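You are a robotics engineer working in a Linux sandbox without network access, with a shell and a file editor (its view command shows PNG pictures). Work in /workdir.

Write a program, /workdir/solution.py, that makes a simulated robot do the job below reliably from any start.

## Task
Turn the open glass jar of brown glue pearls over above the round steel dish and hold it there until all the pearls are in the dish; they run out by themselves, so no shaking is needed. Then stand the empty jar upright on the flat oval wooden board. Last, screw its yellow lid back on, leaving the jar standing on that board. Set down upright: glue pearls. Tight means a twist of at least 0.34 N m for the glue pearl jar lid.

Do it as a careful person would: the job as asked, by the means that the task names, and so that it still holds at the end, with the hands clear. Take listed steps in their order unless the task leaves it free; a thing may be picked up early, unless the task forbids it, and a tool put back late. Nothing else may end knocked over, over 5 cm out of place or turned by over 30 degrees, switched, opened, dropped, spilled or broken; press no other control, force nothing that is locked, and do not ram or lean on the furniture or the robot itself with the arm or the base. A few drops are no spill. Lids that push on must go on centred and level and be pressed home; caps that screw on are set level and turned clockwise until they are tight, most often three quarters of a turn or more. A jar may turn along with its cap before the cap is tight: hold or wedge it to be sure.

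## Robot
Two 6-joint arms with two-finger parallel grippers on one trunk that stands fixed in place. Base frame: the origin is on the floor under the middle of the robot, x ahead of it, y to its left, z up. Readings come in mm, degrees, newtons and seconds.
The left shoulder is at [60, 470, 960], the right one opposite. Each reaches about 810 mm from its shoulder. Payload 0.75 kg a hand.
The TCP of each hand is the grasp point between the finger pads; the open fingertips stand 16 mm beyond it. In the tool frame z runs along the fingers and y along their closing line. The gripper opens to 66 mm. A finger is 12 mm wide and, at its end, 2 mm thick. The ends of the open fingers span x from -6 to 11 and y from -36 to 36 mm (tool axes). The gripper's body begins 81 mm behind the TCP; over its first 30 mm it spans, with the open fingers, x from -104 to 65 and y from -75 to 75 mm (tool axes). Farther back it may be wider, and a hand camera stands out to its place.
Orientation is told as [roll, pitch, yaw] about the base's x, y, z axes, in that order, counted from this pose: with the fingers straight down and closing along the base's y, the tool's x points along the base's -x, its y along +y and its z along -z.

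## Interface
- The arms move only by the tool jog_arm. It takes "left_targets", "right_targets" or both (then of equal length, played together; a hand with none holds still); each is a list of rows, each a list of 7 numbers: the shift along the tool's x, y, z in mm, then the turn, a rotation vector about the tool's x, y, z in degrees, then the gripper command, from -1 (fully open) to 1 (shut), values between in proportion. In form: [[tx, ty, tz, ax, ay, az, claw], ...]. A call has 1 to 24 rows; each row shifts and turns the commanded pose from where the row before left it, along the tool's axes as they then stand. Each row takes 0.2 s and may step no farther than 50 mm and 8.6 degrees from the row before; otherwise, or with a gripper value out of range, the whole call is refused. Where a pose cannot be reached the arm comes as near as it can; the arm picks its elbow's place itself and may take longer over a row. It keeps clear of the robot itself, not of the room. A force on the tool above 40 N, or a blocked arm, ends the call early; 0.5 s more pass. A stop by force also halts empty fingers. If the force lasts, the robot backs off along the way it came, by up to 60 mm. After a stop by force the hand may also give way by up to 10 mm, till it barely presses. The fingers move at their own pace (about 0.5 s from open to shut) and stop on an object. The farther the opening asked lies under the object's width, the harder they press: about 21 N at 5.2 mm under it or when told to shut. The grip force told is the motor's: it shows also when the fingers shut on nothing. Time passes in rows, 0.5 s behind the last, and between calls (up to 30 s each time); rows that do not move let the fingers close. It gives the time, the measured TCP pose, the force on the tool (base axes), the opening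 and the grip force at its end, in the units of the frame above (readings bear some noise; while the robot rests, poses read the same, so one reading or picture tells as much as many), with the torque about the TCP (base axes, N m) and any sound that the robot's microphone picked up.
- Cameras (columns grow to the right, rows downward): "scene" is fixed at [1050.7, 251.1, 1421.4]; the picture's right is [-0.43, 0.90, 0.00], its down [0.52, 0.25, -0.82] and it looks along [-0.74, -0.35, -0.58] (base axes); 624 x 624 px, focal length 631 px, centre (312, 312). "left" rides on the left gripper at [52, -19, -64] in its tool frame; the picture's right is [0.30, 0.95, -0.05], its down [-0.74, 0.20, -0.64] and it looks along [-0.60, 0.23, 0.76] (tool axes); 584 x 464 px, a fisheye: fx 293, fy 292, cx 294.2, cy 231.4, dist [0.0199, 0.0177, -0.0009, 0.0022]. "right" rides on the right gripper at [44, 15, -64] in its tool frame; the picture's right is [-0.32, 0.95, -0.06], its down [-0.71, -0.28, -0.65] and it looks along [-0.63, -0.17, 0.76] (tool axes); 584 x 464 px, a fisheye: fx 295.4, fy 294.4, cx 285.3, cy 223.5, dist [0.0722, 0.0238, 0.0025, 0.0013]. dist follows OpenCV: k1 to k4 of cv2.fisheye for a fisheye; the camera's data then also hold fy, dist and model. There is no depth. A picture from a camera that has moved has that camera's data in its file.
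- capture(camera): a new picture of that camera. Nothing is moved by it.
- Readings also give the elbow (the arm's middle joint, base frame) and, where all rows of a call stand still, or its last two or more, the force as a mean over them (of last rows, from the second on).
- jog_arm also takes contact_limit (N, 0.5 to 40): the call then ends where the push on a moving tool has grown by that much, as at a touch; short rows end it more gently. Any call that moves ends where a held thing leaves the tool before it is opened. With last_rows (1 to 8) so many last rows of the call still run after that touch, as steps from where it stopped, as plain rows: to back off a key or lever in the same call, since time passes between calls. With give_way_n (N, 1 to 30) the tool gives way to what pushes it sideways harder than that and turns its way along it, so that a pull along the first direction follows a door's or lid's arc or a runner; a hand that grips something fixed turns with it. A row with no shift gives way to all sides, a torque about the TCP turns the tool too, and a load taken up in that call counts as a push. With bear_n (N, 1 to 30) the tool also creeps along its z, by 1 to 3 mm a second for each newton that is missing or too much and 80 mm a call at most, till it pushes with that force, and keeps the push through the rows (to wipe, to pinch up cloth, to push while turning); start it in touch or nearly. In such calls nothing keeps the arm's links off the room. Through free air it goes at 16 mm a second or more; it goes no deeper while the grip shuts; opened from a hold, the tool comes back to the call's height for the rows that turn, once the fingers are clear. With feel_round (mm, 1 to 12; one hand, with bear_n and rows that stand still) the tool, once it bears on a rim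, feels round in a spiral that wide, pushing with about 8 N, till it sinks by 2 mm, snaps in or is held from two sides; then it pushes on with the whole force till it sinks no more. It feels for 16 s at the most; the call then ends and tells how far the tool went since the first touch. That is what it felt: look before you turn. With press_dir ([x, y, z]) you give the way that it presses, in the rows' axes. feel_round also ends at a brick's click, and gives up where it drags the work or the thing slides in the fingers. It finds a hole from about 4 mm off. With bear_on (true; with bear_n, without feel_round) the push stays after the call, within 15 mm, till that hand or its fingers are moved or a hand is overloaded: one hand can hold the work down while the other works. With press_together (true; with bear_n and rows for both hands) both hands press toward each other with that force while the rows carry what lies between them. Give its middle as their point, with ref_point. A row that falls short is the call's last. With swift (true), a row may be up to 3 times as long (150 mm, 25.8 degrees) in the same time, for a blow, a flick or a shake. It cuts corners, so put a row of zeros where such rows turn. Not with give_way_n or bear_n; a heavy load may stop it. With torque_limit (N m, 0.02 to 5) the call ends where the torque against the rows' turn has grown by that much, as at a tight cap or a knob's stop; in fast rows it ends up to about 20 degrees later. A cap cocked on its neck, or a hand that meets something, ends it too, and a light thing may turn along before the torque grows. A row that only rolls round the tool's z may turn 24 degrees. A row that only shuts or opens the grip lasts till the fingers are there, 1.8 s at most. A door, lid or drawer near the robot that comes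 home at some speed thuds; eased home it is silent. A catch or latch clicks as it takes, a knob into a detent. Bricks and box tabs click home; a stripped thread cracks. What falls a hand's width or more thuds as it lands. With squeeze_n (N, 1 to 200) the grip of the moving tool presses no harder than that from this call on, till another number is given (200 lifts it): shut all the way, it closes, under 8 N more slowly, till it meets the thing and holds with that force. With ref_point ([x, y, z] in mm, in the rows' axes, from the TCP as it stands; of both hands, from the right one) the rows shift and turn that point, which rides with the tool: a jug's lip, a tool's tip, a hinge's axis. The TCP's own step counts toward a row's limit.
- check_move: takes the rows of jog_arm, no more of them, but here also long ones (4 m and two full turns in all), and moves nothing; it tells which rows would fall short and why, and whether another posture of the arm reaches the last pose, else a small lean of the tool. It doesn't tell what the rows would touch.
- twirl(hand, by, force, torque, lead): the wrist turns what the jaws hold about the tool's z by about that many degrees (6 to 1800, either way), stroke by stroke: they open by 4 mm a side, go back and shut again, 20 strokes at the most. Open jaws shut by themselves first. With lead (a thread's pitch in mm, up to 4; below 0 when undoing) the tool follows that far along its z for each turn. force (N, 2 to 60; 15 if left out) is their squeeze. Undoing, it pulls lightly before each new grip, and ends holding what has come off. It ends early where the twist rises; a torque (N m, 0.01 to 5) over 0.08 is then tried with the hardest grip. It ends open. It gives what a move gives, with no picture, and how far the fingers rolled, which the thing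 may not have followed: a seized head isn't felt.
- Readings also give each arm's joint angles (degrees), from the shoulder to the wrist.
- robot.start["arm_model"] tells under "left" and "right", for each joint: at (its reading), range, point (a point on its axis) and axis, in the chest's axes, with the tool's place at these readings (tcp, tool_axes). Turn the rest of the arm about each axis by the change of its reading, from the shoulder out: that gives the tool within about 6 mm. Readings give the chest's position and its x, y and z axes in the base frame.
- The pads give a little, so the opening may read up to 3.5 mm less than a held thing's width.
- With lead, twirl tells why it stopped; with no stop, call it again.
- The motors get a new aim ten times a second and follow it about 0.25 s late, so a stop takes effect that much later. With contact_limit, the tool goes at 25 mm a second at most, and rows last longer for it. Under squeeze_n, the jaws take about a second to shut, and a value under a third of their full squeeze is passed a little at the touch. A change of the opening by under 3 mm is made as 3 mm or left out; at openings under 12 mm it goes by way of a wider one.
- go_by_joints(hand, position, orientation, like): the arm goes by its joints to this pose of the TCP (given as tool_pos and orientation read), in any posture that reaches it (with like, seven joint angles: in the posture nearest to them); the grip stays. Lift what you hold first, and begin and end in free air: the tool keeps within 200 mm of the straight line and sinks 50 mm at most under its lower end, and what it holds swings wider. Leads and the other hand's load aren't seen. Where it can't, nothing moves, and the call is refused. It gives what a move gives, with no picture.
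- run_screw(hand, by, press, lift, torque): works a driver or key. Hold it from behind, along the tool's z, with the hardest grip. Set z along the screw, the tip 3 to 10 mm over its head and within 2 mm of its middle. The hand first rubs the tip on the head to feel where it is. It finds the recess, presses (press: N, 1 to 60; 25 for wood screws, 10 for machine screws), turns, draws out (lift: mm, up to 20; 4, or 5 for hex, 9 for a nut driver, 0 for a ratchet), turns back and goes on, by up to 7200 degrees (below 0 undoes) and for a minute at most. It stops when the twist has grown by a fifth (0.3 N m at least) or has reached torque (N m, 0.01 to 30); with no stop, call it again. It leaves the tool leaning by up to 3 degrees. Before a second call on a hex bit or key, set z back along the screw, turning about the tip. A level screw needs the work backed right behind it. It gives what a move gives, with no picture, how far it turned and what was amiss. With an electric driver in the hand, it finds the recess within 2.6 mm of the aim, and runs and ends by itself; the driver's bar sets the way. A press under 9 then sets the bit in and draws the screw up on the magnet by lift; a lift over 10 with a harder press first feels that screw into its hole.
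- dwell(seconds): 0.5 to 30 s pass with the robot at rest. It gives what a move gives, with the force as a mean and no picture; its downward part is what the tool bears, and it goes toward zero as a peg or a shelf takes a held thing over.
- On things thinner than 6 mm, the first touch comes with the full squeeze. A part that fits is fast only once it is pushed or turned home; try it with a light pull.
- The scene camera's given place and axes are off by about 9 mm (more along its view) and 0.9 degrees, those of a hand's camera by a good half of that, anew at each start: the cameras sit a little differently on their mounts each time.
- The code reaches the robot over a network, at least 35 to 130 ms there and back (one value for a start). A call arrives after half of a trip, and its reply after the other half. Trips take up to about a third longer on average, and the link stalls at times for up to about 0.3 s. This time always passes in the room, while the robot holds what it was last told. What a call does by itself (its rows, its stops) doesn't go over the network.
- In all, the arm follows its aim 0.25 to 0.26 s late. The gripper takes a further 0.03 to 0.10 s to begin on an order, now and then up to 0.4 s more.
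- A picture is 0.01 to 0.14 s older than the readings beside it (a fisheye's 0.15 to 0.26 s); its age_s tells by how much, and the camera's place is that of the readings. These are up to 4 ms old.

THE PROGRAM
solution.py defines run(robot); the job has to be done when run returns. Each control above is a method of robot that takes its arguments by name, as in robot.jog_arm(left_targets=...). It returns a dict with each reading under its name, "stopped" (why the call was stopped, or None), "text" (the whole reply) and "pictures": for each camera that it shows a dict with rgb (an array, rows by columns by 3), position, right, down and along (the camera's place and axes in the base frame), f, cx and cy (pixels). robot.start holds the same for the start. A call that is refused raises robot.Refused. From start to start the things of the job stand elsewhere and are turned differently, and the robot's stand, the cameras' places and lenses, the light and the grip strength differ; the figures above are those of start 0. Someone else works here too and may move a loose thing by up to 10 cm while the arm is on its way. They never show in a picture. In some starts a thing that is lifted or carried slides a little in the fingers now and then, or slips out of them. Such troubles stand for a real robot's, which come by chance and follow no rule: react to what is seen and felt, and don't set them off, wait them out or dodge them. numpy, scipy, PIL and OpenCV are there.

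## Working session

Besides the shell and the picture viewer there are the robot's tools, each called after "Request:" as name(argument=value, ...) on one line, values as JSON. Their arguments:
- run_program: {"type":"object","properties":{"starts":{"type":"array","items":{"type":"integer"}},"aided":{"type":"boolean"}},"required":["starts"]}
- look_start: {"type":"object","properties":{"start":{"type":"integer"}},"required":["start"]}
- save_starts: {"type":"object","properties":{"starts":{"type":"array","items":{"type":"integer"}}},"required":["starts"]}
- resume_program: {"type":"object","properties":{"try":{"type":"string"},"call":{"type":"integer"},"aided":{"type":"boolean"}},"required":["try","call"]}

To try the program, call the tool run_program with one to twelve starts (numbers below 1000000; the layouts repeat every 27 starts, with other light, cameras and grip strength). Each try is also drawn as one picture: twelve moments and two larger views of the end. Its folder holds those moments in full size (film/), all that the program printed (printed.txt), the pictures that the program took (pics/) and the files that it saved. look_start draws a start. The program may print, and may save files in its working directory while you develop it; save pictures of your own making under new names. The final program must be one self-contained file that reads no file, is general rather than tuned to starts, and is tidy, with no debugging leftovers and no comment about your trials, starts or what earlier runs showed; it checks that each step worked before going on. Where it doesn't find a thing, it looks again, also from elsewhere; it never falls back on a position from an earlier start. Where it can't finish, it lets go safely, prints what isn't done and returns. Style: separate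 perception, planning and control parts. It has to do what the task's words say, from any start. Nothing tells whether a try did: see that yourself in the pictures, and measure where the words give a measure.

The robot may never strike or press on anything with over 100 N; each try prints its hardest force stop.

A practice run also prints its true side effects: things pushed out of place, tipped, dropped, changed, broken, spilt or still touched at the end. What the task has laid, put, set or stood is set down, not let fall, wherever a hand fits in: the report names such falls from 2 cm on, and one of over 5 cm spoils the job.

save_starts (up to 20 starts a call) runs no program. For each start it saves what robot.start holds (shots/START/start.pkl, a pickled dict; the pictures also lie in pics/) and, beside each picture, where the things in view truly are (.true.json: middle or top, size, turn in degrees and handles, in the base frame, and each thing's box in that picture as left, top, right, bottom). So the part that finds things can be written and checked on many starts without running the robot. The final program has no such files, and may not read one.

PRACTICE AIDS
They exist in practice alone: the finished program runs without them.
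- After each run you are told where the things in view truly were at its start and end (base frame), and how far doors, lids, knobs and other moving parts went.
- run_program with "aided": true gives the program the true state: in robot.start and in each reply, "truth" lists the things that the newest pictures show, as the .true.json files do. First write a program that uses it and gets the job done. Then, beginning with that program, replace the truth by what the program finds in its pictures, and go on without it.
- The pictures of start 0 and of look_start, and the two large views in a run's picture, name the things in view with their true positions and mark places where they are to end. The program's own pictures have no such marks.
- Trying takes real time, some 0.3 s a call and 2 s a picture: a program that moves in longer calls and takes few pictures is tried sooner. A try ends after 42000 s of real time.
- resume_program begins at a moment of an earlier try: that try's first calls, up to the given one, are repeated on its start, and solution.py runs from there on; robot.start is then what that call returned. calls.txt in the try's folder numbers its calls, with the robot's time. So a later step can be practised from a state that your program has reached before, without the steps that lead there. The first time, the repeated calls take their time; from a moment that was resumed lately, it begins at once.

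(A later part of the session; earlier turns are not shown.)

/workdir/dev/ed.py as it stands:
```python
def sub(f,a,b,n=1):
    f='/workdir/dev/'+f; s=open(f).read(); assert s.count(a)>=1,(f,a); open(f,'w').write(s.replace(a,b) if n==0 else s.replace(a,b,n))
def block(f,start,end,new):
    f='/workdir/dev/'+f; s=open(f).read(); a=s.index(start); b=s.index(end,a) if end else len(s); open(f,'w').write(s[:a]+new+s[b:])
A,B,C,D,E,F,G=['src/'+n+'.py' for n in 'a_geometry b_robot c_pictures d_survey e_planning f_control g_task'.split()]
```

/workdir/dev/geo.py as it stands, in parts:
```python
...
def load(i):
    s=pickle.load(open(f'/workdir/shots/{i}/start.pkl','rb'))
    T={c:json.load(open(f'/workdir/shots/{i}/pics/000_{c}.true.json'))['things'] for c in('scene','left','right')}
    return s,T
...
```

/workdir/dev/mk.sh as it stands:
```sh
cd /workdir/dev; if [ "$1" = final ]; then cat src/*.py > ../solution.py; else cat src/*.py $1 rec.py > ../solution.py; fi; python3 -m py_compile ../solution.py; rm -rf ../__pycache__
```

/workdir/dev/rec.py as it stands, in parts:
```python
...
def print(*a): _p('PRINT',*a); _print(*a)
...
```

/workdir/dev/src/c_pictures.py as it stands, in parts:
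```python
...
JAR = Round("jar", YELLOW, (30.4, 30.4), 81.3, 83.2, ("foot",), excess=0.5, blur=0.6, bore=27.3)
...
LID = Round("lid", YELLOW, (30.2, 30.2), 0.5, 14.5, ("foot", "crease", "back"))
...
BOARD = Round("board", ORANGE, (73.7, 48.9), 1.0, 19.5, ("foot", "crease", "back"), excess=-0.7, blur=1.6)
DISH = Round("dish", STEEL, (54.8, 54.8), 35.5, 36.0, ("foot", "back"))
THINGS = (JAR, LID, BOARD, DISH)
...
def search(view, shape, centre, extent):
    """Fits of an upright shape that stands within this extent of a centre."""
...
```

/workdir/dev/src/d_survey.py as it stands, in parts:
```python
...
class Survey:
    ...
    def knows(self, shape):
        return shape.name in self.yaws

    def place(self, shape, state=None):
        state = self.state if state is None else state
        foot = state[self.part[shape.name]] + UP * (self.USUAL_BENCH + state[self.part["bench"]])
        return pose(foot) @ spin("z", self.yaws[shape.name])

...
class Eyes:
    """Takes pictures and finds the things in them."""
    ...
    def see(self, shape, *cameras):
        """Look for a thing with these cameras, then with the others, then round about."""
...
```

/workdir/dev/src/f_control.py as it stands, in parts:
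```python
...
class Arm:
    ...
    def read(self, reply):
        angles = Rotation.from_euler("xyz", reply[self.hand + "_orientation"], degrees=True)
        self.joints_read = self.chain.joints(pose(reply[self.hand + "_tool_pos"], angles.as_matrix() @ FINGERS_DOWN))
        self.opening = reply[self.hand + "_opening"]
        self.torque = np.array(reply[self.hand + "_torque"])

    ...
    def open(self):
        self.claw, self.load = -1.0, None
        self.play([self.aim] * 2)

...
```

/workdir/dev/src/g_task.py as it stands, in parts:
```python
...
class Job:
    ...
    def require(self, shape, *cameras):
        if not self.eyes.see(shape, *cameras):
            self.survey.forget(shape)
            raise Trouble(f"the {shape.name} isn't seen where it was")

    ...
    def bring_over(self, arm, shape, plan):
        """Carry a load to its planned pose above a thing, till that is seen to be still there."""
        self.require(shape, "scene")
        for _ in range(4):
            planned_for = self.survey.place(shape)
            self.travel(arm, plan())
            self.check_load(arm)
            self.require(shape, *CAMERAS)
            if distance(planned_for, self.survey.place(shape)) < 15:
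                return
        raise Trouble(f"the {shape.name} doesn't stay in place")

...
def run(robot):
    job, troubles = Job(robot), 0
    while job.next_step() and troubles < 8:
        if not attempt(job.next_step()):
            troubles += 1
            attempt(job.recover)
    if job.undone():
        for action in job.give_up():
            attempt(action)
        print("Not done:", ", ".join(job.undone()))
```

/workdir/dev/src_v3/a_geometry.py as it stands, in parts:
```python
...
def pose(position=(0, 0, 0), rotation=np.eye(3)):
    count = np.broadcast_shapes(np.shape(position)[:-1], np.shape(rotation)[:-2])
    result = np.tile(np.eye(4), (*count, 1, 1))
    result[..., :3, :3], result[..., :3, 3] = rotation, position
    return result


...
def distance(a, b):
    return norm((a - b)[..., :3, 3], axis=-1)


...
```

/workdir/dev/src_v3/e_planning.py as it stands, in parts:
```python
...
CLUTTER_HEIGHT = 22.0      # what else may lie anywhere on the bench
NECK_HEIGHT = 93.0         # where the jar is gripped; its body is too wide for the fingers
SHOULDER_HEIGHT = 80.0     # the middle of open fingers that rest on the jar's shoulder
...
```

Request:
run_program(starts=[22,23,28,29,30,31,32,33,34,35,36,37], aided=true)

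```text
start 22: the program ran to its end; ended at 306 s after 230 calls; force stops 0; side effects: none; picture: runs/033_start22/film.png
truly, at the start (base frame, mm): glue pearl jar middle [334.0, 22.0, 857.0], turned -48.0 degrees; screw dish middle [337.0, -140.0, 826.0], turned -52.0 degrees; oval beech plaque middle [383.0, 177.0, 819.0], turned 22.0 degrees; glue pearl jar lid middle [424.0, 293.0, 815.0], turned -29.0 degrees; turner wax stick middle [582.0, 131.0, 818.0], turned 61.0 degrees
truly, at the end (base frame, mm): glue pearl jar middle [383.0, 173.0, 879.0], turned -83.0 degrees; screw dish middle [337.0, -140.0, 826.0], turned -52.0 degrees; oval beech plaque middle [383.0, 177.0, 819.0], turned 22.0 degrees; glue pearl jar lid middle [383.0, 173.0, 924.0], turned 156.0 degrees; turner wax stick middle [582.0, 131.0, 818.0], turned 61.0 degrees; crepe rubber cleaning stick middle [593.0, 421.0, 825.0], turned 94.0 degrees
The jar has slid in the fingers; gripping it anew.

start 23: the program ran to its end; ended at 282 s after 231 calls; force stops 0; side effects: none; picture: runs/033_start23/film.png
truly, at the start (base frame, mm): glue pearl jar middle [539.0, -76.0, 850.0], turned -20.0 degrees; screw dish middle [560.0, -238.0, 819.0], turned -98.0 degrees; oval beech plaque middle [493.0, 83.0, 812.0], turned 74.0 degrees; glue pearl jar lid middle [441.0, 229.0, 809.0], turned -38.0 degrees
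truly, at the end (base frame, mm): glue pearl jar middle [495.0, 89.0, 872.0], turned -2.0 degrees; screw dish middle [560.0, -238.0, 819.0], turned -98.0 degrees; oval beech plaque middle [493.0, 83.0, 812.0], turned 74.0 degrees; glue pearl jar lid middle [495.0, 89.0, 917.0], turned 83.0 degrees; crepe rubber cleaning stick middle [645.0, 275.0, 819.0], turned 64.0 degrees

start 28: the program ran to its end; ended at 285 s after 234 calls; force stops 0; side effects: none; picture: runs/033_start28/film.png
truly, at the start (base frame, mm): glue pearl jar middle [336.0, -169.0, 847.0], turned 7.0 degrees; screw dish middle [458.0, -232.0, 816.0], turned 113.0 degrees; oval beech plaque middle [453.0, 75.0, 809.0], turned 111.0 degrees; glue pearl jar lid middle [418.0, 257.0, 805.0], turned -52.0 degrees; turner wax stick middle [566.0, -13.0, 808.0], turned 142.0 degrees
truly, at the end (base frame, mm): glue pearl jar middle [456.0, 77.0, 869.0], turned -1.0 degrees; screw dish middle [458.0, -232.0, 816.0], turned 113.0 degrees; oval beech plaque middle [453.0, 74.0, 809.0], turned 111.0 degrees; glue pearl jar lid middle [456.0, 77.0, 914.0], turned 56.0 degrees; crepe rubber cleaning stick middle [625.0, 268.0, 815.0], turned 96.0 degrees; turner wax stick middle [566.0, -13.0, 808.0], turned 142.0 degrees

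start 29: the program ran to its end; ended at 273 s after 224 calls; force stops 0; side effects: none; picture: runs/033_start29/film.png
truly, at the start (base frame, mm): glue pearl jar middle [436.0, -104.0, 842.0], turned -97.0 degrees; screw dish middle [477.0, -255.0, 811.0], turned -63.0 degrees; oval beech plaque middle [347.0, 20.0, 804.0], turned 92.0 degrees; glue pearl jar lid middle [459.0, 175.0, 800.0], turned 2.0 degrees; turner wax stick middle [520.0, -55.0, 803.0], turned 97.0 degrees; crepe rubber cleaning stick middle [579.0, 200.0, 810.0], turned 65.0 degrees
truly, at the end (base frame, mm): glue pearl jar middle [351.0, 19.0, 864.0], turned -98.0 degrees; screw dish middle [477.0, -255.0, 811.0], turned -63.0 degrees; oval beech plaque middle [348.0, 19.0, 804.0], turned 92.0 degrees; glue pearl jar lid middle [351.0, 19.0, 909.0], turned -171.0 degrees; crepe rubber cleaning stick middle [579.0, 200.0, 810.0], turned 65.0 degrees; turner wax stick middle [520.0, -55.0, 803.0], turned 97.0 degrees

start 30: the program ran to its end; ended at 279 s after 218 calls; force stops 0; side effects: none; picture: runs/033_start30/film.png
truly, at the start (base frame, mm): glue pearl jar middle [353.0, -141.0, 840.0], turned -137.0 degrees; screw dish middle [634.0, -245.0, 809.0], turned 67.0 degrees; oval beech plaque middle [505.0, 99.0, 802.0], turned -10.0 degrees; glue pearl jar lid middle [432.0, 208.0, 799.0], turned -9.0 degrees
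truly, at the end (base frame, mm): glue pearl jar middle [499.0, 103.0, 862.0], turned -150.0 degrees; screw dish middle [634.0, -245.0, 809.0], turned 67.0 degrees; oval beech plaque middle [505.0, 98.0, 802.0], turned -10.0 degrees; glue pearl jar lid middle [499.0, 103.0, 907.0], turned 102.0 degrees; crepe rubber cleaning stick middle [601.0, 268.0, 809.0], turned 76.0 degrees

start 31: the program ran to its end; ended at 276 s after 213 calls; force stops 0; side effects: none; picture: runs/033_start31/film.png
truly, at the start (base frame, mm): glue pearl jar middle [364.0, -142.0, 845.0], turned -58.0 degrees; screw dish middle [451.0, -288.0, 814.0], turned 64.0 degrees; oval beech plaque middle [356.0, 17.0, 807.0], turned -5.0 degrees; glue pearl jar lid middle [440.0, 216.0, 804.0], turned -7.0 degrees; turner wax stick middle [521.0, -3.0, 806.0], turned 33.0 degrees; crepe rubber cleaning stick middle [602.0, 233.0, 814.0], turned 120.0 degrees
truly, at the end (base frame, mm): glue pearl jar middle [361.0, 17.0, 867.0], turned -59.0 degrees; screw dish middle [451.0, -288.0, 814.0], turned 64.0 degrees; oval beech plaque middle [356.0, 17.0, 807.0], turned -5.0 degrees; glue pearl jar lid middle [361.0, 17.0, 912.0], turned 134.0 degrees; crepe rubber cleaning stick middle [602.0, 233.0, 814.0], turned 120.0 degrees; turner wax stick middle [521.0, -3.0, 806.0], turned 33.0 degrees

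start 32: the program ran to its end; ended at 243 s after 193 calls; force stops 0; side effects: none; picture: runs/033_start32/film.png
truly, at the start (base frame, mm): glue pearl jar middle [324.0, -60.0, 839.0], turned 17.0 degrees; screw dish middle [382.0, -206.0, 808.0], turned -169.0 degrees; oval beech plaque middle [356.0, 83.0, 801.0], turned 18.0 degrees; glue pearl jar lid middle [450.0, 259.0, 798.0], turned -4.0 degrees; turner wax stick middle [517.0, -30.0, 800.0], turned 111.0 degrees; crepe rubber cleaning stick middle [588.0, 325.0, 808.0], turned 88.0 degrees
truly, at the end (base frame, mm): glue pearl jar middle [358.0, 84.0, 861.0], turned 18.0 degrees; screw dish middle [382.0, -206.0, 808.0], turned -169.0 degrees; oval beech plaque middle [357.0, 83.0, 801.0], turned 18.0 degrees; glue pearl jar lid middle [358.0, 84.0, 906.0], turned 152.0 degrees; crepe rubber cleaning stick middle [588.0, 325.0, 808.0], turned 88.0 degrees; turner wax stick middle [517.0, -30.0, 800.0], turned 111.0 degrees

start 33: the program ran to its end; ended at 458 s after 268 calls; force stops 0; side effects: pearl jar tipped; picture: runs/033_start33/film.png
truly, at the start (base frame, mm): glue pearl jar middle [482.0, -83.0, 852.0], turned -173.0 degrees; screw dish middle [384.0, -219.0, 821.0], turned -150.0 degrees; oval beech plaque middle [407.0, 131.0, 814.0], turned 19.0 degrees; glue pearl jar lid middle [442.0, 259.0, 810.0], turned -65.0 degrees; turner wax stick middle [544.0, 74.0, 813.0], turned 74.0 degrees
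truly, at the end (base frame, mm): glue pearl jar middle [505.0, -196.0, 839.0], turned 122.0 degrees; screw dish middle [368.0, -233.0, 821.0], turned -147.0 degrees; oval beech plaque middle [407.0, 131.0, 814.0], turned 19.0 degrees; glue pearl jar lid middle [442.0, 259.0, 810.0], turned -65.0 degrees; crepe rubber cleaning stick middle [561.0, 340.0, 820.0], turned 125.0 degrees; turner wax stick middle [544.0, 74.0, 813.0], turned 74.0 degrees
Trouble: stopped in row 7 (right hand): the held thing left the tool; the commanded pose is now the measured one
Trouble: stopped in row 6 (right hand): the held thing left the tool; the commanded pose is now the measured one
Trouble: stopped in row 6 (right hand): the held thing left the tool; the commanded pose is now the measured one
Trouble: stopped in row 11 (right hand): the held thing left the tool; the commanded pose is now the measured one
Trouble: not found: jar
Trouble: not found: jar
Trouble: not found: jar
Trouble: not found: jar
Not done: pearls in the dish, jar on the board, lid screwed tight, last check

start 34: the program ran to its end; ended at 339 s after 274 calls; force stops 0; side effects: none; picture: runs/033_start34/film.png
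truly, at the start (base frame, mm): glue pearl jar middle [459.0, 80.0, 840.0], turned 87.0 degrees; screw dish middle [369.0, 245.0, 809.0], turned -12.0 degrees; oval beech plaque middle [506.0, -81.0, 802.0], turned -75.0 degrees; turner wax stick middle [344.0, 59.0, 801.0], turned -135.0 degrees; crepe rubber cleaning stick middle [416.0, -236.0, 808.0], turned -132.0 degrees; glue pearl jar lid middle [532.0, -264.0, 798.0], turned -168.0 degrees
truly, at the end (base frame, mm): glue pearl jar middle [508.0, -90.0, 862.0], turned 85.0 degrees; screw dish middle [369.0, 245.0, 809.0], turned -12.0 degrees; oval beech plaque middle [507.0, -81.0, 802.0], turned -75.0 degrees; crepe rubber cleaning stick middle [416.0, -236.0, 808.0], turned -132.0 degrees; glue pearl jar lid middle [508.0, -90.0, 907.0], turned -63.0 degrees; turner wax stick middle [344.0, 59.0, 801.0], turned -135.0 degrees
Trouble: the dish isn't seen where it was

start 35: the program ran to its end; ended at 305 s after 250 calls; force stops 0; side effects: none; picture: runs/033_start35/film.png
truly, at the start (base frame, mm): glue pearl jar middle [386.0, -62.0, 849.0], turned 111.0 degrees; screw dish middle [488.0, -310.0, 818.0], turned 51.0 degrees; oval beech plaque middle [515.0, 49.0, 811.0], turned -41.0 degrees; glue pearl jar lid middle [479.0, 196.0, 807.0], turned 40.0 degrees; turner wax stick middle [597.0, -103.0, 810.0], turned 128.0 degrees
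truly, at the end (base frame, mm): glue pearl jar middle [504.0, 63.0, 871.0], turned 89.0 degrees; screw dish middle [488.0, -310.0, 818.0], turned 51.0 degrees; oval beech plaque middle [515.0, 49.0, 811.0], turned -41.0 degrees; glue pearl jar lid middle [504.0, 63.0, 916.0], turned 124.0 degrees; turner wax stick middle [597.0, -103.0, 810.0], turned 128.0 degrees; crepe rubber cleaning stick middle [639.0, 137.0, 817.0], turned 105.0 degrees

start 36: the program ran to its end; ended at 253 s after 190 calls; force stops 0; side effects: none; picture: runs/033_start36/film.png
truly, at the start (base frame, mm): glue pearl jar middle [258.0, -8.0, 858.0], turned 175.0 degrees; screw dish middle [367.0, -134.0, 827.0], turned -110.0 degrees; oval beech plaque middle [280.0, 128.0, 820.0], turned -176.0 degrees; glue pearl jar lid middle [412.0, 305.0, 817.0], turned 54.0 degrees; turner wax stick middle [484.0, 38.0, 819.0], turned 118.0 degrees; crepe rubber cleaning stick middle [497.0, 326.0, 827.0], turned 137.0 degrees
truly, at the end (base frame, mm): glue pearl jar middle [286.0, 128.0, 880.0], turned 162.0 degrees; screw dish middle [367.0, -134.0, 827.0], turned -110.0 degrees; oval beech plaque middle [280.0, 128.0, 820.0], turned -176.0 degrees; glue pearl jar lid middle [286.0, 128.0, 925.0], turned -147.0 degrees; crepe rubber cleaning stick middle [497.0, 326.0, 827.0], turned 137.0 degrees; turner wax stick middle [484.0, 38.0, 819.0], turned 118.0 degrees

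start 37: the program ran to its end; ended at 354 s after 273 calls; force stops 0; side effects: none; picture: runs/033_start37/film.png
truly, at the start (base frame, mm): glue pearl jar middle [499.0, 155.0, 842.0], turned 29.0 degrees; screw dish middle [337.0, 169.0, 811.0], turned 82.0 degrees; oval beech plaque middle [510.0, -68.0, 804.0], turned 164.0 degrees; turner wax stick middle [380.0, 2.0, 803.0], turned -136.0 degrees; crepe rubber cleaning stick middle [383.0, -267.0, 811.0], turned -98.0 degrees; glue pearl jar lid middle [500.0, -221.0, 801.0], turned -155.0 degrees
truly, at the end (base frame, mm): glue pearl jar middle [502.0, -66.0, 864.0], turned 22.0 degrees; screw dish middle [337.0, 169.0, 811.0], turned 82.0 degrees; oval beech plaque middle [511.0, -68.0, 804.0], turned 164.0 degrees; crepe rubber cleaning stick middle [383.0, -267.0, 811.0], turned -98.0 degrees; glue pearl jar lid middle [502.0, -66.0, 909.0], turned -33.0 degrees; turner wax stick middle [380.0, 2.0, 803.0], turned -136.0 degrees
Trouble: stopped in row 6 (left hand): the held thing left the tool; the commanded pose is now the measured one
Trouble: the dish isn't seen where it was
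```

```bash
cd /workdir && python3 dev/sm.py 033 | cut -c1-420; grep -E "load|STOP|shut" runs/033_start33/dbg.txt | cut -c1-170; grep -B8 -A3 "PRINT" runs/033_start34/dbg.txt | cut -c1-170;  grep -B8 -A3 "PRINT.*dish" runs/033_start37/dbg.txt | cut -c1-170
```

```text
033_22 |F |TJ -1/22 |P 6/25 <The jar has slid[25]> |put_back 9/24 |TJ -1/23 |P -0/23 9/27 |SJ 8/25 |H p90/70 |TL -2/90 |SL -1/90 ......|S |C mem 301 cpu 35 tw 28 [0.25, 0.53, 0.73, 0.67]
033_23 |F |TJ -0/23 |P 1/22 1/26 |SJ 1/26 |H p70/40 |TL -2/69 |SL -2/68 .......|S |C mem 310 cpu 35 tw 29 [0.28, 0.47, 1.04, 1.01]
033_28 |F |TJ -2/21 |P -1/21 -1/25 |SJ -1/24 |H p75/40 |TL -2/73 |SL -2/74 .......|S |C mem 312 cpu 34 tw 29 [0.31, 0.46, 1.43, 1.19]
033_29 |F |TJ 0/21 |P 1/22 |SJ 0/21 |H p90/70 |TL -1/89 |SL -1/89 ........|S |C mem 284 cpu 34 tw 28 [0.28, 0.54, 0.75, 0.74]
033_30 |F |TJ -3/22 |P -3/22 |SJ -2/23 |H p70/40 |TL -2/68 |SL -2/69 .......|S |C mem 297 cpu 35 tw 29 [0.26, 0.37, 0.9, 0.94]
033_31 |F |TJ 0/22 |P 1/23 1/27 1/24 |SJ 8/26 |H p90/70 |TL 0/89 |SL 2/88 ......|S |C mem 297 cpu 33 tw 34 [0.21, 0.5, 0.72, 0.74]
033_32 |F |TJ -2/22 |P -2/23 -2/26 -2/23 |SJ -1/24 |H p90/70 |TL -3/89 |SL -3/90 ? ......|S |C mem 297 cpu 33 tw 28 [0.31, 0.52, 0.73, 0.8]
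033_33 |F |TJ 2/21 |P <row 7 (right hand): LEFT[33]> |recover |F |TJ 1/21 <row 6 (right hand): LEFT[64]> |recover |F |TJ 1/22 <row 6 (right hand): LEFT[96]> |recover |F |TJ -1/22 |P 3/23 <row 11 (right hand): LEFT[137]> |recover |F <not found: jar[167]> |recover |F <not found: jar[196]> |recover |F <not found: jar[225]> |recover |F <not found: jar[254]> |recover |recover <Not done: pearls in the dish, jar on the boar
033_34 |F |TJ -1/21 |P <the dish isn't seen where it was[22]> |recover |F |P -1/22 |SJ 1/25 |H p70/40 |TL -0/70 |SL -0/70 ...........|S |C mem 295 cpu 45 tw 29 [0.33, 0.51, 0.86, 0.7]
033_35 |F |TJ -1/22 |P -1/22 |SJ -0/23 |H p60/40 |TL -2/60 |SL -2/60 ..........|S |C mem 294 cpu 37 tw 29 [0.21, 0.38, 1.31, 1.04]
033_36 |F |TJ -1/22 |P -2/22 |SJ -1/22 |H p90/70 |TL -3/89 |SL -2/89 ......|S |C mem 287 cpu 32 tw 28 [0.31, 0.59, 0.76, 0.77]
033_37 |F |TJ -0/22 <row 6 (left hand): LEFT[19]> |recover |F |TJ 1/22 |P <the dish isn't seen where it was[51]> |recover |F |P 2/22 6/24 4/28 6/29 |SJ 6/31 |H p65/40 |TL -1/64 |SL -1/64 .......|S |C mem 300 cpu 43 tw 29 [0.11, 0.26, 1.02, 0.88]
[27] shut r t43  [480.7 -90.2 896.5] F [-3 -1 -1] w [65.9, 53.1] jar[481, -83, 852]y-173t0 lid[442, 259, 810]y-65t0
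[28]   r#9 load jar ok w53.1 slid1.8 [ 1.9 -0.3  5.6] pitch 21.4 roll 0.1 tilt 1.4 jar[481, -83, 852]y-173t0
[30]   r#10 load jar ok w53.1 slid1.9 [ 1.9 -0.2  5.7] pitch 21.4 roll 0.3 tilt 1.8 jar[482, -84, 892]y-173t1
[33] STOP stopped in row 7 (right hand): the held thing left the tool; the commanded pose is now the measured one {}
[62] shut r t90  [ 459.4 -140.9  896.5] F [2 0 0] w [65.9, 53.1] jar[459, -133, 852]y-170t0 lid[442, 259, 810]y-65t0
[63]   r#22 load jar ok w53.1 slid0.6 [ 3.3 -0.2  5.7] pitch 21.3 roll -0.0 tilt 1.4 jar[459, -133, 852]y-170t0
[64] STOP stopped in row 6 (right hand): the held thing left the tool; the commanded pose is now the measured one {}
[94] shut r t135  [ 458.1 -139.8  898.5] F [ 0  2 -1] w [65.9, 53.1] jar[458, -132, 853]y-169t0 lid[442, 259, 810]y-65t0
[95]   r#32 load jar ok w53.1 slid0.7 [3.3 0.  6.1] pitch 22.0 roll 0.1 tilt 0.8 jar[458, -132, 853]y-169t0
[96] STOP stopped in row 6 (right hand): the held thing left the tool; the commanded pose is now the measured one {}
[125] shut r t180  [ 456.6 -141.4  896.5] F [-7 -5  5] w [65.9, 53.1] jar[456, -134, 852]y-170t0 lid[442, 259, 810]y-65t0
[126]   r#42 load jar ok w53.1 slid-0.6 [4.6 0.  5.7] pitch 21.8 roll -0.5 tilt 1.2 jar[456, -134, 852]y-170t0
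[128]   r#43 load jar ok w53.1 slid-0.3 [4.4 0.1 5.8] pitch 22.1 roll -0.2 tilt 1.6 jar[454, -134, 894]y-169t1
[132]   r#46 load jar ok w53.1 slid3.2 [ 0.9 -0.3  6.8] pitch 23.4 roll -0.7 tilt 2.2 jar[385, -219, 919]y-172t2
[137] STOP stopped in row 11 (right hand): the held thing left the tool; the commanded pose is now the measured one {}
[19] ===== pour
[20]   s#10 dish NOT SEEN v0.18 s0.52
[21]   l#11 dish NOT SEEN v0.00 s0.00
[22]   r#12 dish NOT SEEN v0.54 s0.62
[22]   r#12 dish ok v0.38 s0.59 q0.59 top [456.  298.3 795.3] n [-9.  -1.9] -> [457.1 297.7 790.5] err [88.1 52.7 -0.5]
[22]   r#12 dish ok v0.38 s0.59 q0.59 top [456.  298.3 795.3] n [-9.  -1.9] -> [457.1 297.7 790.5] err [88.1 52.7 -0.5]
[22]   r#12 dish ok v0.38 s0.59 q0.59 top [456.  298.3 795.3] n [-9.  -1.9] -> [457.1 297.7 790.5] err [88.1 52.7 -0.5]
[22] discover dish False 2 dish[369, 245, 809]y-12t0
[22] PRINT Trouble: the dish isn't seen where it was
[22] ===== recover
[24] open r t43  [ 309.8 -269.9 1046.5] F [2 2 7] w [53.6, 65.9] jar[458, 81, 879]y87t1 lid[532, -264, 798]y-168t0
[27] ===== find_things
[48] ===== pour
[49]   s#19 dish NOT SEEN v0.18 s0.52
[50]   l#20 dish NOT SEEN v0.28 s0.56
[51]   r#21 dish NOT SEEN v0.22 s0.52
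[51]   l#20 dish ok v0.29 s0.63 q0.52 top [339.4 170.2 795.3] n [ 0.7 -4.3] -> [336.5 170.1 792.2] err [-0.5  1.1 -0.8]
[51]   l#20 dish ok v0.29 s0.63 q0.52 top [339.4 170.2 795.3] n [ 0.7 -4.3] -> [336.5 170.1 792.2] err [-0.5  1.1 -0.8]
[51]   l#20 dish ok v0.29 s0.63 q0.52 top [339.4 170.2 795.3] n [ 0.7 -4.3] -> [336.5 170.1 792.2] err [-0.5  1.1 -0.8]
[51] discover dish False 2 dish[337, 169, 811]y82t0
[51] PRINT Trouble: the dish isn't seen where it was
[51] ===== recover
[53] open r t88  [ 308.  -272.3 1056. ] F [11  8  6] w [53.0, 66.0] jar[495, 155, 881]y31t1 lid[500, -221, 801]y-155t0
[56] ===== find_things
```

```bash
cd /workdir && for s in 29 32; do n=$(grep "===== pour" runs/033_start$s/dbg.txt | head -1 | tr -dc 0-9); sed -n "$((n-3)),$((n+20))p" runs/033_start$s/calls.txt | awk '{printf "%s:%s%s ",$1,$2,substr($4,1,1)}'; echo; done; cat > dev/t41.py <<'E'
import sys,re,glob,numpy as np
# slide / slip events: which call, time since the grip was shut, call duration
for d in sorted(glob.glob('/workdir/runs/0[23]*')):
    try: T=open(d+'/dbg.txt').read().split('\n'); C={int(l.split()[0]):float(l.split()[1]) for l in open(d+'/calls.txt') if l[0].isdigit()}
    except: continue
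    if int(d[14:17])<27: continue
    out=[];st='';last=None;t0=0
    for l in T:
        m=re.match(r'\[(\d+)\]',l)
        if not m or int(m[1]) not in C: continue
        n=int(m[1])
        if '=====' in l: st=l.split()[-1]
        if '] shut' in l: t0=C[n]; last=None
        m=re.search(r'load (\w+) ok w\S+ slid(\S+) .* tilt (\S+)',l)
        if m:
            if last and float(m[2])-last[0]>2.4: out.append(f'{m[1]} {st} +{float(m[2])-last[0]:.0f} t{last[1]-t0:.0f}-{C[n]-t0:.0f} tilt{last[2]:.0f}>{float(m[3]):.0f};')
            last=(float(m[2]),C[n],float(m[3]))
        if 'STOP' in l and 'left the' in l: out.append(f'LEFT {st} t{C[n]-t0:.1f};')
    if out: print(d[14:],*out)
E
python3 dev/t41.py
```

```text
19:39.2j 20:39.2c 21:41.3j 22:41.4c 23:41.7c 24:45.2j 25:45.2c 26:45.5c 27:45.7c 28:45.8c 29:47.5j 30:51.6j 31:51.7c 32:52.8j 33:53.5j 34:58.9j 35:64.3j 36:66.5j 37:73.0d 38:73.2c 39:78.8j 40:83.8j 41:83.8c 42:84.2c 
22:39.7j 23:39.8c 24:41.8j 25:41.8c 26:42.1c 27:45.9j 28:46.0c 29:46.3c 30:46.4c 31:46.5c 32:48.2j 33:52.3j 34:52.4c 35:53.4j 36:58.8j 37:64.2j 38:66.5j 39:73.0d 40:73.0c 41:78.7j 42:83.6j 43:83.7c 44:84.0c 45:88.2j 
030_start1 jar pour +3 t6-12 tilt0>64; jar stand_jar +9 t44-50 tilt1>3; LEFT stand_jar t52.7;
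030_start11 LEFT take_jar t2.8; jar pour +4 t2-6 tilt1>1;
030_start2 LEFT take_jar t3.4; LEFT recover t4.4;
030_start8 LEFT take_jar t2.8;
031_start0 LEFT pour t5.8; jar pour +4 t6-12 tilt1>64;
031_start10 jar pour +5 t33-44 tilt155>9;
031_start13 lid set_lid +3 t2-8 tilt1>2;
031_start3 lid set_lid +6 t2-8 tilt1>3; lid set_lid +3 t8-11 tilt3>1; lid put_back +5 t11-18 tilt1>2;
032_start14 LEFT take_jar t3.2;
032_start21 LEFT take_jar t2.8;
032_start22 LEFT take_jar t3.1; LEFT pour t8.0;
033_start22 jar pour +6 t2-8 tilt1>2; jar put_back +4 t8-15 tilt2>1; jar pour +10 t36-46 tilt164>4;
033_start31 jar stand_jar +7 t45-50 tilt2>2;
033_start33 LEFT pour t5.8; LEFT take_jar t2.5; LEFT take_jar t2.9; jar pour +4 t2-6 tilt2>2; LEFT pour t11.7;
033_start34 jar stand_jar +2 t66-73 tilt1>3;
033_start37 LEFT take_jar t2.9; jar pour +4 t20-27 tilt0>64;
```

```bash
cd /workdir && cat > dev/t42.py <<'E'
import sys,glob,pickle,numpy as np
N={'glue pearl jar':'jar','screw dish':'dish','oval beech plaque':'board','glue pearl jar lid':'lid'}
n=0
for d in sorted(glob.glob('/workdir/runs/0*')):
    if int(d[14:17])<int(sys.argv[1]): continue
    try: L=pickle.load(open(d+'/log.pkl','rb'))
    except: continue
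    n+=1;last={};held={}
    for i,(c,k,o) in enumerate(L):
        if min(o.get('left_opening',66),o.get('right_opening',66))<63: last.pop('jar',0); last.pop('lid',0); free=False
        elif 'left_opening' in o: free=True
        for t in o.get('truth',[]):
            m=N.get(t['name'],t['name']); p=np.array(t['centre'])
            if m in last and np.linalg.norm(p-last[m])>12: print(d[14:],i,m,last[m],p)
            if free or m not in('jar','lid'): last[m]=p
    lid=[np.array(t['centre']) for c,k,o in L for t in o.get('truth',[]) if t['name'].endswith('lid')]
    for a,b in zip(lid,lid[1:]):
        if abs(b[2]-lid[0][2])>3: break
        if np.linalg.norm(a-b)>12: print(d[14:],'LID',a,b)
print(n)
E
python3 dev/t42.py 0 | tail -30
```

```text
010_start1 16 lid [448.  55. 918.] [459.  65. 919.]
010_start1 LID [448.  55. 918.] [459.  65. 919.]
021_start0 470 lid [586.  70. 921.] [575.  75. 922.]
021_start0 514 jar [590.  87. 876.] [580.  97. 877.]
021_start0 514 lid [588.  87. 921.] [576.  97. 922.]
021_start5 311 jar [364.  82. 861.] [362.  62. 861.]
021_start5 311 lid [364.  82. 906.] [362.  62. 906.]
030_start2 208 jar [350.  28. 872.] [370. -29. 884.]
030_start2 208 lid [350.  28. 917.] [370. -30. 929.]
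030_start2 211 jar [370. -29. 884.] [ 292. -119.  842.]
030_start2 211 lid [370. -30. 929.] [ 292. -119.  887.]
032_start22 54 dish [ 337. -140.  826.] [ 333. -157.  826.]
033_start33 137 dish [ 384. -219.  821.] [ 368. -233.  822.]
82
```

```bash
cd /workdir/dev && python3 - <<'E'
from ed import *
sub(G,'''        self.require(shape, "scene")
''','''        self.eyes.see(shape, "scene")
''')
sub(E,"NECK_HEIGHT = 93.0","NECK_HEIGHT = 92.0")
sub(G,"troubles < 8","troubles < 12")
E
cat > x/moved.py <<'E'
_M=dict(done=set(),skip=False,rng=None)
def _mv(name,shape,skip):
    f=getattr(Job,name)
    def g(s):
        if name not in _M['done']:
            _M['done'].add(name); _M['rng']=_M['rng'] or np.random.default_rng(int(abs(s.survey.state.sum())*1000))
            for _ in range(200):
                a=_M['rng'].uniform(0,6.283); d=_M['rng'].uniform(25,100)*np.array([np.cos(a),np.sin(a),0]); P=pose(d)@s.survey.place(shape)
                if P[0,3]>270 and (name=='hold_jar' or all(distance(P,s.survey.place(o))>105 for o in THINGS if o is not shape and s.survey.knows(o))): break
            s.survey.state[s.survey.part[shape.name][:2]]+=d[:2]; _M['skip']=skip; print('MOVED',shape.name,d[:2].round())
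        return f(s)
    setattr(Job,name,g)
_mv('take_jar',JAR,False);_mv('pour',DISH,True);_mv('stand_jar',BOARD,True);_mv('take_lid',LID,False);_mv('hold_jar',JAR,False)
_see0=Eyes.see
def _see1(s,*a):
    if _M['skip']: _M['skip']=False; return True
    return _see0(s,*a)
Eyes.see=_see1
E
sh mk.sh x/moved.py
```

```text
(no output)
```

Request:
run_program(starts=[0,3,7,10,12,16,21,25], aided=true)

```text
start 0: the program ran to its end; ended at 354 s after 282 calls; force stops 0; side effects: none; picture: runs/034_start0/film.png
truly, at the start (base frame, mm): glue pearl jar middle [410.0, -47.0, 853.0], turned -23.0 degrees; screw dish middle [639.0, -199.0, 822.0], turned 100.0 degrees; oval beech plaque middle [561.0, 28.0, 815.0], turned 80.0 degrees; glue pearl jar lid middle [525.0, 217.0, 811.0], turned -51.0 degrees
truly, at the end (base frame, mm): glue pearl jar middle [563.0, 49.0, 875.0], turned -55.0 degrees; screw dish middle [639.0, -199.0, 822.0], turned 100.0 degrees; oval beech plaque middle [562.0, 28.0, 815.0], turned 80.0 degrees; glue pearl jar lid middle [563.0, 49.0, 920.0], turned 0.0 degrees
MOVED jar [31. 78.]
MOVED dish [-38.  59.]
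MOVED board [ 9. 35.]
MOVED jar [-55. -23.]
MOVED lid [-27. -52.]

start 3: the program ran to its end; ended at 315 s after 254 calls; force stops 0; side effects: none; picture: runs/034_start3/film.png
truly, at the start (base frame, mm): glue pearl jar middle [353.0, -141.0, 840.0], turned -137.0 degrees; screw dish middle [634.0, -245.0, 809.0], turned 67.0 degrees; oval beech plaque middle [505.0, 99.0, 802.0], turned -10.0 degrees; glue pearl jar lid middle [432.0, 208.0, 799.0], turned -9.0 degrees
truly, at the end (base frame, mm): glue pearl jar middle [501.0, 104.0, 862.0], turned -149.0 degrees; screw dish middle [634.0, -245.0, 809.0], turned 67.0 degrees; oval beech plaque middle [505.0, 99.0, 802.0], turned -10.0 degrees; glue pearl jar lid middle [501.0, 104.0, 907.0], turned 110.0 degrees; crepe rubber cleaning stick middle [601.0, 268.0, 809.0], turned 76.0 degrees
MOVED jar [-16.  24.]
MOVED dish [-80.  -3.]
MOVED board [-12. -35.]
MOVED jar [41. 17.]
MOVED lid [-76.   9.]

start 7: the program ran to its end; ended at 311 s after 248 calls; force stops 0; side effects: none; picture: runs/034_start7/film.png
truly, at the start (base frame, mm): glue pearl jar middle [459.0, 80.0, 840.0], turned 87.0 degrees; screw dish middle [369.0, 245.0, 809.0], turned -12.0 degrees; oval beech plaque middle [506.0, -81.0, 802.0], turned -75.0 degrees; turner wax stick middle [344.0, 59.0, 801.0], turned -135.0 degrees; crepe rubber cleaning stick middle [416.0, -237.0, 808.0], turned -132.0 degrees; glue pearl jar lid middle [532.0, -264.0, 798.0], turned -168.0 degrees
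truly, at the end (base frame, mm): glue pearl jar middle [507.0, -88.0, 862.0], turned 83.0 degrees; screw dish middle [369.0, 245.0, 809.0], turned -12.0 degrees; oval beech plaque middle [506.0, -81.0, 802.0], turned -75.0 degrees; crepe rubber cleaning stick middle [416.0, -237.0, 808.0], turned -132.0 degrees; glue pearl jar lid middle [507.0, -88.0, 907.0], turned -65.0 degrees; turner wax stick middle [344.0, 59.0, 801.0], turned -135.0 degrees
MOVED jar [50. 20.]
MOVED dish [-27. -28.]
MOVED board [-60.  10.]
MOVED jar [-0. 58.]
MOVED lid [-44.  42.]

start 10: the program ran to its end; ended at 315 s after 238 calls; force stops 0; side effects: none; picture: runs/034_start10/film.png
truly, at the start (base frame, mm): glue pearl jar middle [499.0, 155.0, 842.0], turned 29.0 degrees; screw dish middle [337.0, 169.0, 811.0], turned 82.0 degrees; oval beech plaque middle [510.0, -68.0, 804.0], turned 164.0 degrees; turner wax stick middle [380.0, 2.0, 803.0], turned -136.0 degrees; crepe rubber cleaning stick middle [383.0, -267.0, 811.0], turned -98.0 degrees; glue pearl jar lid middle [500.0, -221.0, 801.0], turned -155.0 degrees
truly, at the end (base frame, mm): glue pearl jar middle [502.0, -63.0, 864.0], turned 22.0 degrees; screw dish middle [337.0, 169.0, 811.0], turned 82.0 degrees; oval beech plaque middle [510.0, -67.0, 804.0], turned 164.0 degrees; crepe rubber cleaning stick middle [383.0, -267.0, 811.0], turned -98.0 degrees; glue pearl jar lid middle [502.0, -63.0, 909.0], turned -32.0 degrees; turner wax stick middle [380.0, 2.0, 803.0], turned -136.0 degrees
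MOVED jar [ 2. 56.]
MOVED dish [ 12. -55.]
MOVED board [ 37. -36.]
MOVED jar [75. 19.]
MOVED lid [-5. 39.]

start 12: the program ran to its end; ended at 291 s after 236 calls; force stops 0; side effects: none; picture: runs/034_start12/film.png
truly, at the start (base frame, mm): glue pearl jar middle [475.0, 152.0, 851.0], turned 170.0 degrees; screw dish middle [348.0, 175.0, 820.0], turned 161.0 degrees; oval beech plaque middle [467.0, -22.0, 813.0], turned 144.0 degrees; turner wax stick middle [361.0, -15.0, 812.0], turned -72.0 degrees; crepe rubber cleaning stick middle [370.0, -306.0, 819.0], turned -80.0 degrees; glue pearl jar lid middle [518.0, -237.0, 809.0], turned -132.0 degrees
truly, at the end (base frame, mm): glue pearl jar middle [461.0, -19.0, 873.0], turned 146.0 degrees; screw dish middle [348.0, 175.0, 820.0], turned 161.0 degrees; oval beech plaque middle [468.0, -21.0, 813.0], turned 144.0 degrees; crepe rubber cleaning stick middle [370.0, -306.0, 819.0], turned -80.0 degrees; glue pearl jar lid middle [461.0, -19.0, 918.0], turned -31.0 degrees; turner wax stick middle [361.0, -15.0, 812.0], turned -72.0 degrees
MOVED jar [-13. -29.]
MOVED dish [-27.  -4.]
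MOVED board [-17.  53.]
MOVED jar [-12.  53.]
MOVED lid [33. 47.]

start 16: the program ran to its end; ended at 284 s after 241 calls; force stops 0; side effects: none; picture: runs/034_start16/film.png
truly, at the start (base frame, mm): glue pearl jar middle [339.0, -21.0, 844.0], turned 86.0 degrees; screw dish middle [309.0, -176.0, 813.0], turned -34.0 degrees; oval beech plaque middle [350.0, 95.0, 806.0], turned 10.0 degrees; glue pearl jar lid middle [400.0, 207.0, 802.0], turned 5.0 degrees; turner wax stick middle [508.0, -5.0, 805.0], turned 29.0 degrees
truly, at the end (base frame, mm): glue pearl jar middle [360.0, 116.0, 866.0], turned 103.0 degrees; screw dish middle [308.0, -176.0, 813.0], turned -34.0 degrees; oval beech plaque middle [350.0, 95.0, 806.0], turned 10.0 degrees; glue pearl jar lid middle [360.0, 116.0, 911.0], turned 111.0 degrees; crepe rubber cleaning stick middle [548.0, 341.0, 812.0], turned 33.0 degrees; turner wax stick middle [508.0, -5.0, 805.0], turned 29.0 degrees
MOVED jar [ 86. -29.]
MOVED dish [-16. -49.]
MOVED board [-36. -48.]
MOVED jar [16. 62.]
MOVED lid [ 34. -16.]

start 21: the program ran to its end; ended at 254 s after 169 calls; force stops 0; side effects: none; picture: runs/034_start21/film.png
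truly, at the start (base frame, mm): glue pearl jar middle [462.0, 72.0, 851.0], turned 98.0 degrees; screw dish middle [527.0, 208.0, 820.0], turned 13.0 degrees; oval beech plaque middle [563.0, -93.0, 813.0], turned 31.0 degrees; turner wax stick middle [373.0, 85.0, 812.0], turned -108.0 degrees; crepe rubber cleaning stick middle [389.0, -223.0, 820.0], turned -51.0 degrees; glue pearl jar lid middle [555.0, -289.0, 810.0], turned -174.0 degrees
truly, at the end (base frame, mm): glue pearl jar middle [459.0, 72.0, 851.0], turned 95.0 degrees; screw dish middle [527.0, 208.0, 820.0], turned 13.0 degrees; oval beech plaque middle [563.0, -93.0, 813.0], turned 31.0 degrees; crepe rubber cleaning stick middle [389.0, -223.0, 820.0], turned -51.0 degrees; turner wax stick middle [373.0, 85.0, 812.0], turned -108.0 degrees; glue pearl jar lid middle [555.0, -289.0, 810.0], turned -174.0 degrees
MOVED jar [13. 23.]
MOVED dish [-29.   2.]
Trouble: stopped in row 5 (left hand): the held thing left the tool; the commanded pose is now the measured one
MOVED board [ 4. 84.]
Trouble: no way found to set the jar down
Trouble: no way found to set the jar down
Trouble: no way found to set the jar down
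Trouble: the left arm can't go straight there
Trouble: no way found to set the jar down
Trouble: the left arm can't go straight there
Trouble: no way found to set the jar down
Trouble: the left arm can't go straight there
Trouble: no way found to set the jar down
Trouble: the left arm can't go straight there
Trouble: no way found to set the jar down
Trouble: the left arm can't go straight there
Trouble: no way found to set the jar down
Trouble: the left arm can't go straight there
Trouble: no way found to set the jar down
Trouble: the left arm can't go straight there
Trouble: no way found to set the jar down
Trouble: the left arm can't go straight there
Trouble: no way found to set the jar down
Trouble: the left arm can't go straight there
Not done: jar on the board, lid screwed tight, last check

start 25: the program ran to its end; ended at 282 s after 227 calls; force stops 0; side effects: none; picture: runs/034_start25/film.png
truly, at the start (base frame, mm): glue pearl jar middle [452.0, -60.0, 848.0], turned 83.0 degrees; screw dish middle [521.0, -241.0, 817.0], turned -126.0 degrees; oval beech plaque middle [402.0, 130.0, 810.0], turned -34.0 degrees; glue pearl jar lid middle [463.0, 240.0, 807.0], turned -44.0 degrees; turner wax stick middle [577.0, -9.0, 809.0], turned 113.0 degrees
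truly, at the end (base frame, mm): glue pearl jar middle [406.0, 131.0, 870.0], turned 86.0 degrees; screw dish middle [521.0, -241.0, 817.0], turned -126.0 degrees; oval beech plaque middle [403.0, 130.0, 810.0], turned -34.0 degrees; glue pearl jar lid middle [406.0, 131.0, 915.0], turned 72.0 degrees; crepe rubber cleaning stick middle [589.0, 336.0, 817.0], turned 110.0 degrees; turner wax stick middle [577.0, -9.0, 809.0], turned 113.0 degrees
MOVED jar [ 47. -14.]
MOVED dish [-30. -25.]
MOVED board [-36.  29.]
MOVED jar [-23. -45.]
MOVED lid [-30.  -2.]
```

```bash
cd /workdir && python3 dev/sm.py 034 | sed 's/<MOVED[^>]*>//g' | cut -c1-220; grep -A32 "MOVED board" runs/034_start21/dbg.txt | cut -c1-170;  grep -A25 "MOVED board" runs/034_start16/dbg.txt | cut -c1-170
```

```text
034_0 |F |TJ  -0/22 |P  4/24 |SJ  9/26 |H  p55/40 p50/40 |TL  1/50 |SL 1/56 ...........|S |C mem 312 cpu 44 tw 33 [0.59, 0.63, 0.59, 0.66]
034_3 |F |TJ  -0/22 |P  -0/22 0/26 |SJ  0/27 |H  p65/40 p70/40 |TL  -2/69 |SL -2/69 .......|S |C mem 297 cpu 42 tw 29 [0.24, 0.4, 1.01, 0.79]
034_7 |F |TJ  1/22 |P  1/22 |SJ  1/22 |H  p60/40 p70/40 |TL  -1/69 |SL -2/68 ......|S |C mem 311 cpu 41 tw 29 [0.3, 0.51, 0.74, 0.79]
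034_10 |F |TJ  0/22 |P  0/22 2/19 1/27 |SJ  1/25 |H  p50/40 p65/40 |TL  -1/65 |SL -1/66 .....|S |C mem 315 cpu 43 tw 29 [0.11, 0.45, 0.96, 0.92]
034_12 |F |TJ  0/22 |P  1/22 |SJ  0/23 |H  p55/40 p65/40 |TL  -1/65 |SL -1/65 ........|S |C mem 296 cpu 43 tw 29 [0.3, 0.48, 0.95, 0.83]
034_16 |F |TJ  -1/22 |P  -0/23 |SJ  -1/23 |H  p90/70 p90/70 |TL  -2/89 |SL -2/88 .............|S |C mem 295 cpu 43 tw 28 [0.26, 0.46, 0.78, 0.76]
034_21 |F |TJ  1/21 |P  <row 5 (left hand): LEFT[25]> |recover |F |TJ 0/21 |P 0/21 1/26 |SJ  5/27 <no way found to set the jar down[91]> |recover |SJ <no way found to set the jar down[97]> |recover |SJ <no way found to s
034_25 |F |TJ  -2/21 |P  -2/22 |SJ  -1/23 |H  p90/70 p90/70 |TL  -3/89 |SL -3/89 ........|S |C mem 283 cpu 40 tw 28 [0.31, 0.58, 0.77, 0.71]
[81] PRINT MOVED board [ 4. 84.]
[83]   l#35 load jar ok w52.9 slid5.4 [-0.9  0.4  5.8] pitch 27.0 roll 0.5 tilt 0.7 jar[539, -37, 903]y94t2
[86]   s#36 board NOT SEEN v0.90 s0.06
[86]   l#37 board NOT SEEN v0.36 s0.00
[86]   r#38 board NOT SEEN v0.74 s0.06
[86]   s#36 board ok v1.00 s0.96 q0.96 top [ 565.4 -104.1  798.5] n [2.4 0.5] -> [ 563.8 -102.4  795.1] err [ 0.8 -9.4 -6.9]
[86]   r#38 board ok v0.93 s0.99 q0.99 top [564.  -99.2 799.2] n [ 0.1 -2.8] -> [ 563.2 -101.2  794.9] err [ 0.2 -8.2 -7.1]
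[86] discover board True 2 board[563, -93, 813]y31t0
[88]   l#39 load jar ok w52.9 slid5.3 [-1.   0.4  5.5] pitch 27.5 roll 0.7 tilt 0.2 jar[536, -118, 905]y99t1
[91]   s#40 board ok v0.88 s0.96 q0.96 top [ 564.5 -103.   797.3] n [2.7 0.4] -> [ 563.4 -101.4  794.8] err [ 0.4 -8.4 -7.2]
[91]   l#41 board NOT SEEN v0.14 s0.40
[91]   r#42 board ok v0.68 s0.99 q0.99 top [ 560.4 -103.4  802.6] n [-2.3 -3.3] -> [ 563.3 -101.2  794.7] err [ 0.3 -8.2 -7.3]
[91] PRINT Trouble: no way found to set the jar down
[91] ===== recover
[93] open r t149  [ 308.6 -272.  1058.4] F [9 7 2] w [52.9, 66.0] jar[536, -118, 905]y99t1 lid[555, -289, 810]y-174t0
[96] ===== stand_jar
[97]   s#43 board ok v0.87 s0.96 q0.96 top [ 564.9 -103.   797.7] n [2.6 0.4] -> [ 563.5 -101.3  794.6] err [ 0.5 -8.3 -7.4]
[97] PRINT Trouble: no way found to set the jar down
[97] ===== recover
[99] open r t157  [ 309.1 -269.7 1054.6] F [2 1 7] w [52.9, 66.0] jar[534, -118, 912]y99t1 lid[555, -289, 810]y-174t0
[102] ===== stand_jar
[103]   s#44 board ok v0.88 s0.96 q0.96 top [ 565.  -102.8  797.6] n [2.7 0.5] -> [ 563.7 -101.2  794.6] err [ 0.7 -8.2 -7.4]
[103] PRINT Trouble: no way found to set the jar down
[103] ===== recover
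[105] open r t164  [ 309.6 -271.2 1057.3] F [11  9  6] w [52.9, 66.0] jar[533, -119, 935]y99t1 lid[555, -289, 810]y-174t0
[107] PRINT Trouble: the left arm can't go straight there
[107] ===== stand_jar
[108]   s#45 board ok v0.88 s0.96 q0.96 top [ 565.1 -102.5  797.2] n [2.7 0.3] -> [ 563.8 -101.2  794.5] err [ 0.8 -8.2 -7.5]
[108] PRINT Trouble: no way found to set the jar down
[108] ===== recover
[110] open r t171  [ 309.4 -270.9 1057. ] F [12  9  6] w [52.9, 66.0] jar[533, -119, 935]y99t1 lid[555, -289, 810]y-174t0
[112] PRINT Trouble: the left arm can't go straight there
[112] ===== stand_jar
[52] PRINT MOVED board [-36. -48.]
[54]   r#25 load jar ok w53.6 slid-0.8 [ 5.7 -0.3  5.1] pitch 22.6 roll 0.3 tilt 1.4 jar[311, 47, 897]y81t1
[57]   s#26 board NOT SEEN v0.84 s0.04
[57]   l#27 board ok v0.91 s0.91 q0.91 top [354.4  88.8 796.1] n [1.5 1.5] -> [354.3  87.9 794.9] err [ 4.3 -7.1 -0.1]
[57]   r#28 board NOT SEEN v0.12 s0.06
[59]   r#29 load jar ok w53.6 slid-0.0 [ 4.9 -0.3  5.2] pitch 24.1 roll 0.6 tilt 1.4 jar[349, 93, 898]y80t0
[62]   s#30 board ok v0.82 s0.95 q0.95 top [359.5  87.1 787.6] n [-3.2  2.4] -> [353.7  89.2 794.8] err [ 3.7 -5.8 -0.2]
[62]   l#31 board ok v0.88 s0.93 q0.93 top [353.7  89.9 796.6] n [-0.4  1.4] -> [353.7  89.2 794.8] err [ 3.7 -5.8 -0.2]
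[62]   r#32 board ok v0.27 s0.77 q0.77 top [350.3  89.1 789.4] n [-0.3 -0.4] -> [353.6  89.3 794.7] err [ 3.6 -5.7 -0.3]
[64] settle r t104 1.29 [355.2  83.2 919.1] F [3 2 3] w [65.9, 53.6] jar[348, 94, 876]y80t1 lid[400, 207, 802]y5t0
[65]   r#33 load jar ok w53.6 slid-0.3 [ 5.2 -0.3  5.2] pitch 23.3 roll 0.6 tilt 0.9 jar[348, 94, 875]y80t1
[70] lower r t109 16.29 [356.4  83.2 909.3] F [-1 -4  7] w [65.9, 53.6] jar[349, 95, 866]y80t0 lid[400, 207, 802]y5t0
[71] relax r t110  [356.5  83.2 909.3] F [-2 -1 -1] w [65.9, 53.6] jar[349, 95, 866]y80t0 lid[400, 207, 802]y5t0
[72] open r t111  [356.5  83.3 909.4] F [-1  0 -1] w [65.9, 65.9] jar[349, 95, 866]y80t0 lid[400, 207, 802]y5t0
[74]   r#34 jar ok v1.00 s0.99 q0.99 top [355.5  87.5 819.8] n [0.1 0.7] -> [354.3  88.1 816.9] err [ 5.3 -6.9 -0.1]
[75] ===== hold_jar
[75] PRINT MOVED jar [16. 62.]
[75] capping pitch 90 stroke 70
[78]   r#36 jar NOT SEEN v1.00 s0.49
[79]   s#37 jar NOT SEEN v1.00 s0.15
[80]   l#38 jar NOT SEEN v1.00 s0.35
[80]   l#38 jar ok v1.00 s1.00 q1.00 top [362.9 108.5 817.4] n [-0.4 -0.8] -> [362.9 108.1 816.9] err [ 3.9 -6.9 -0.1]
[80]   s#37 jar ok v0.89 s0.98 q0.98 top [353.4 113.5 828. ] n [-0.4 -1.7] -> [362.5 109.  817. ] err [ 3.5 -6.   0. ]
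[80]   r#36 jar ok v1.00 s0.86 q0.74 top [364.6 110.5 816.2] n [-0.  -0.5] -> [363.1 109.7 816.8] err [ 4.1 -5.3 -0.2]
[80] discover jar True 2 jar[359, 115, 866]y103t0
[81] capping pitch 90 stroke 70
```

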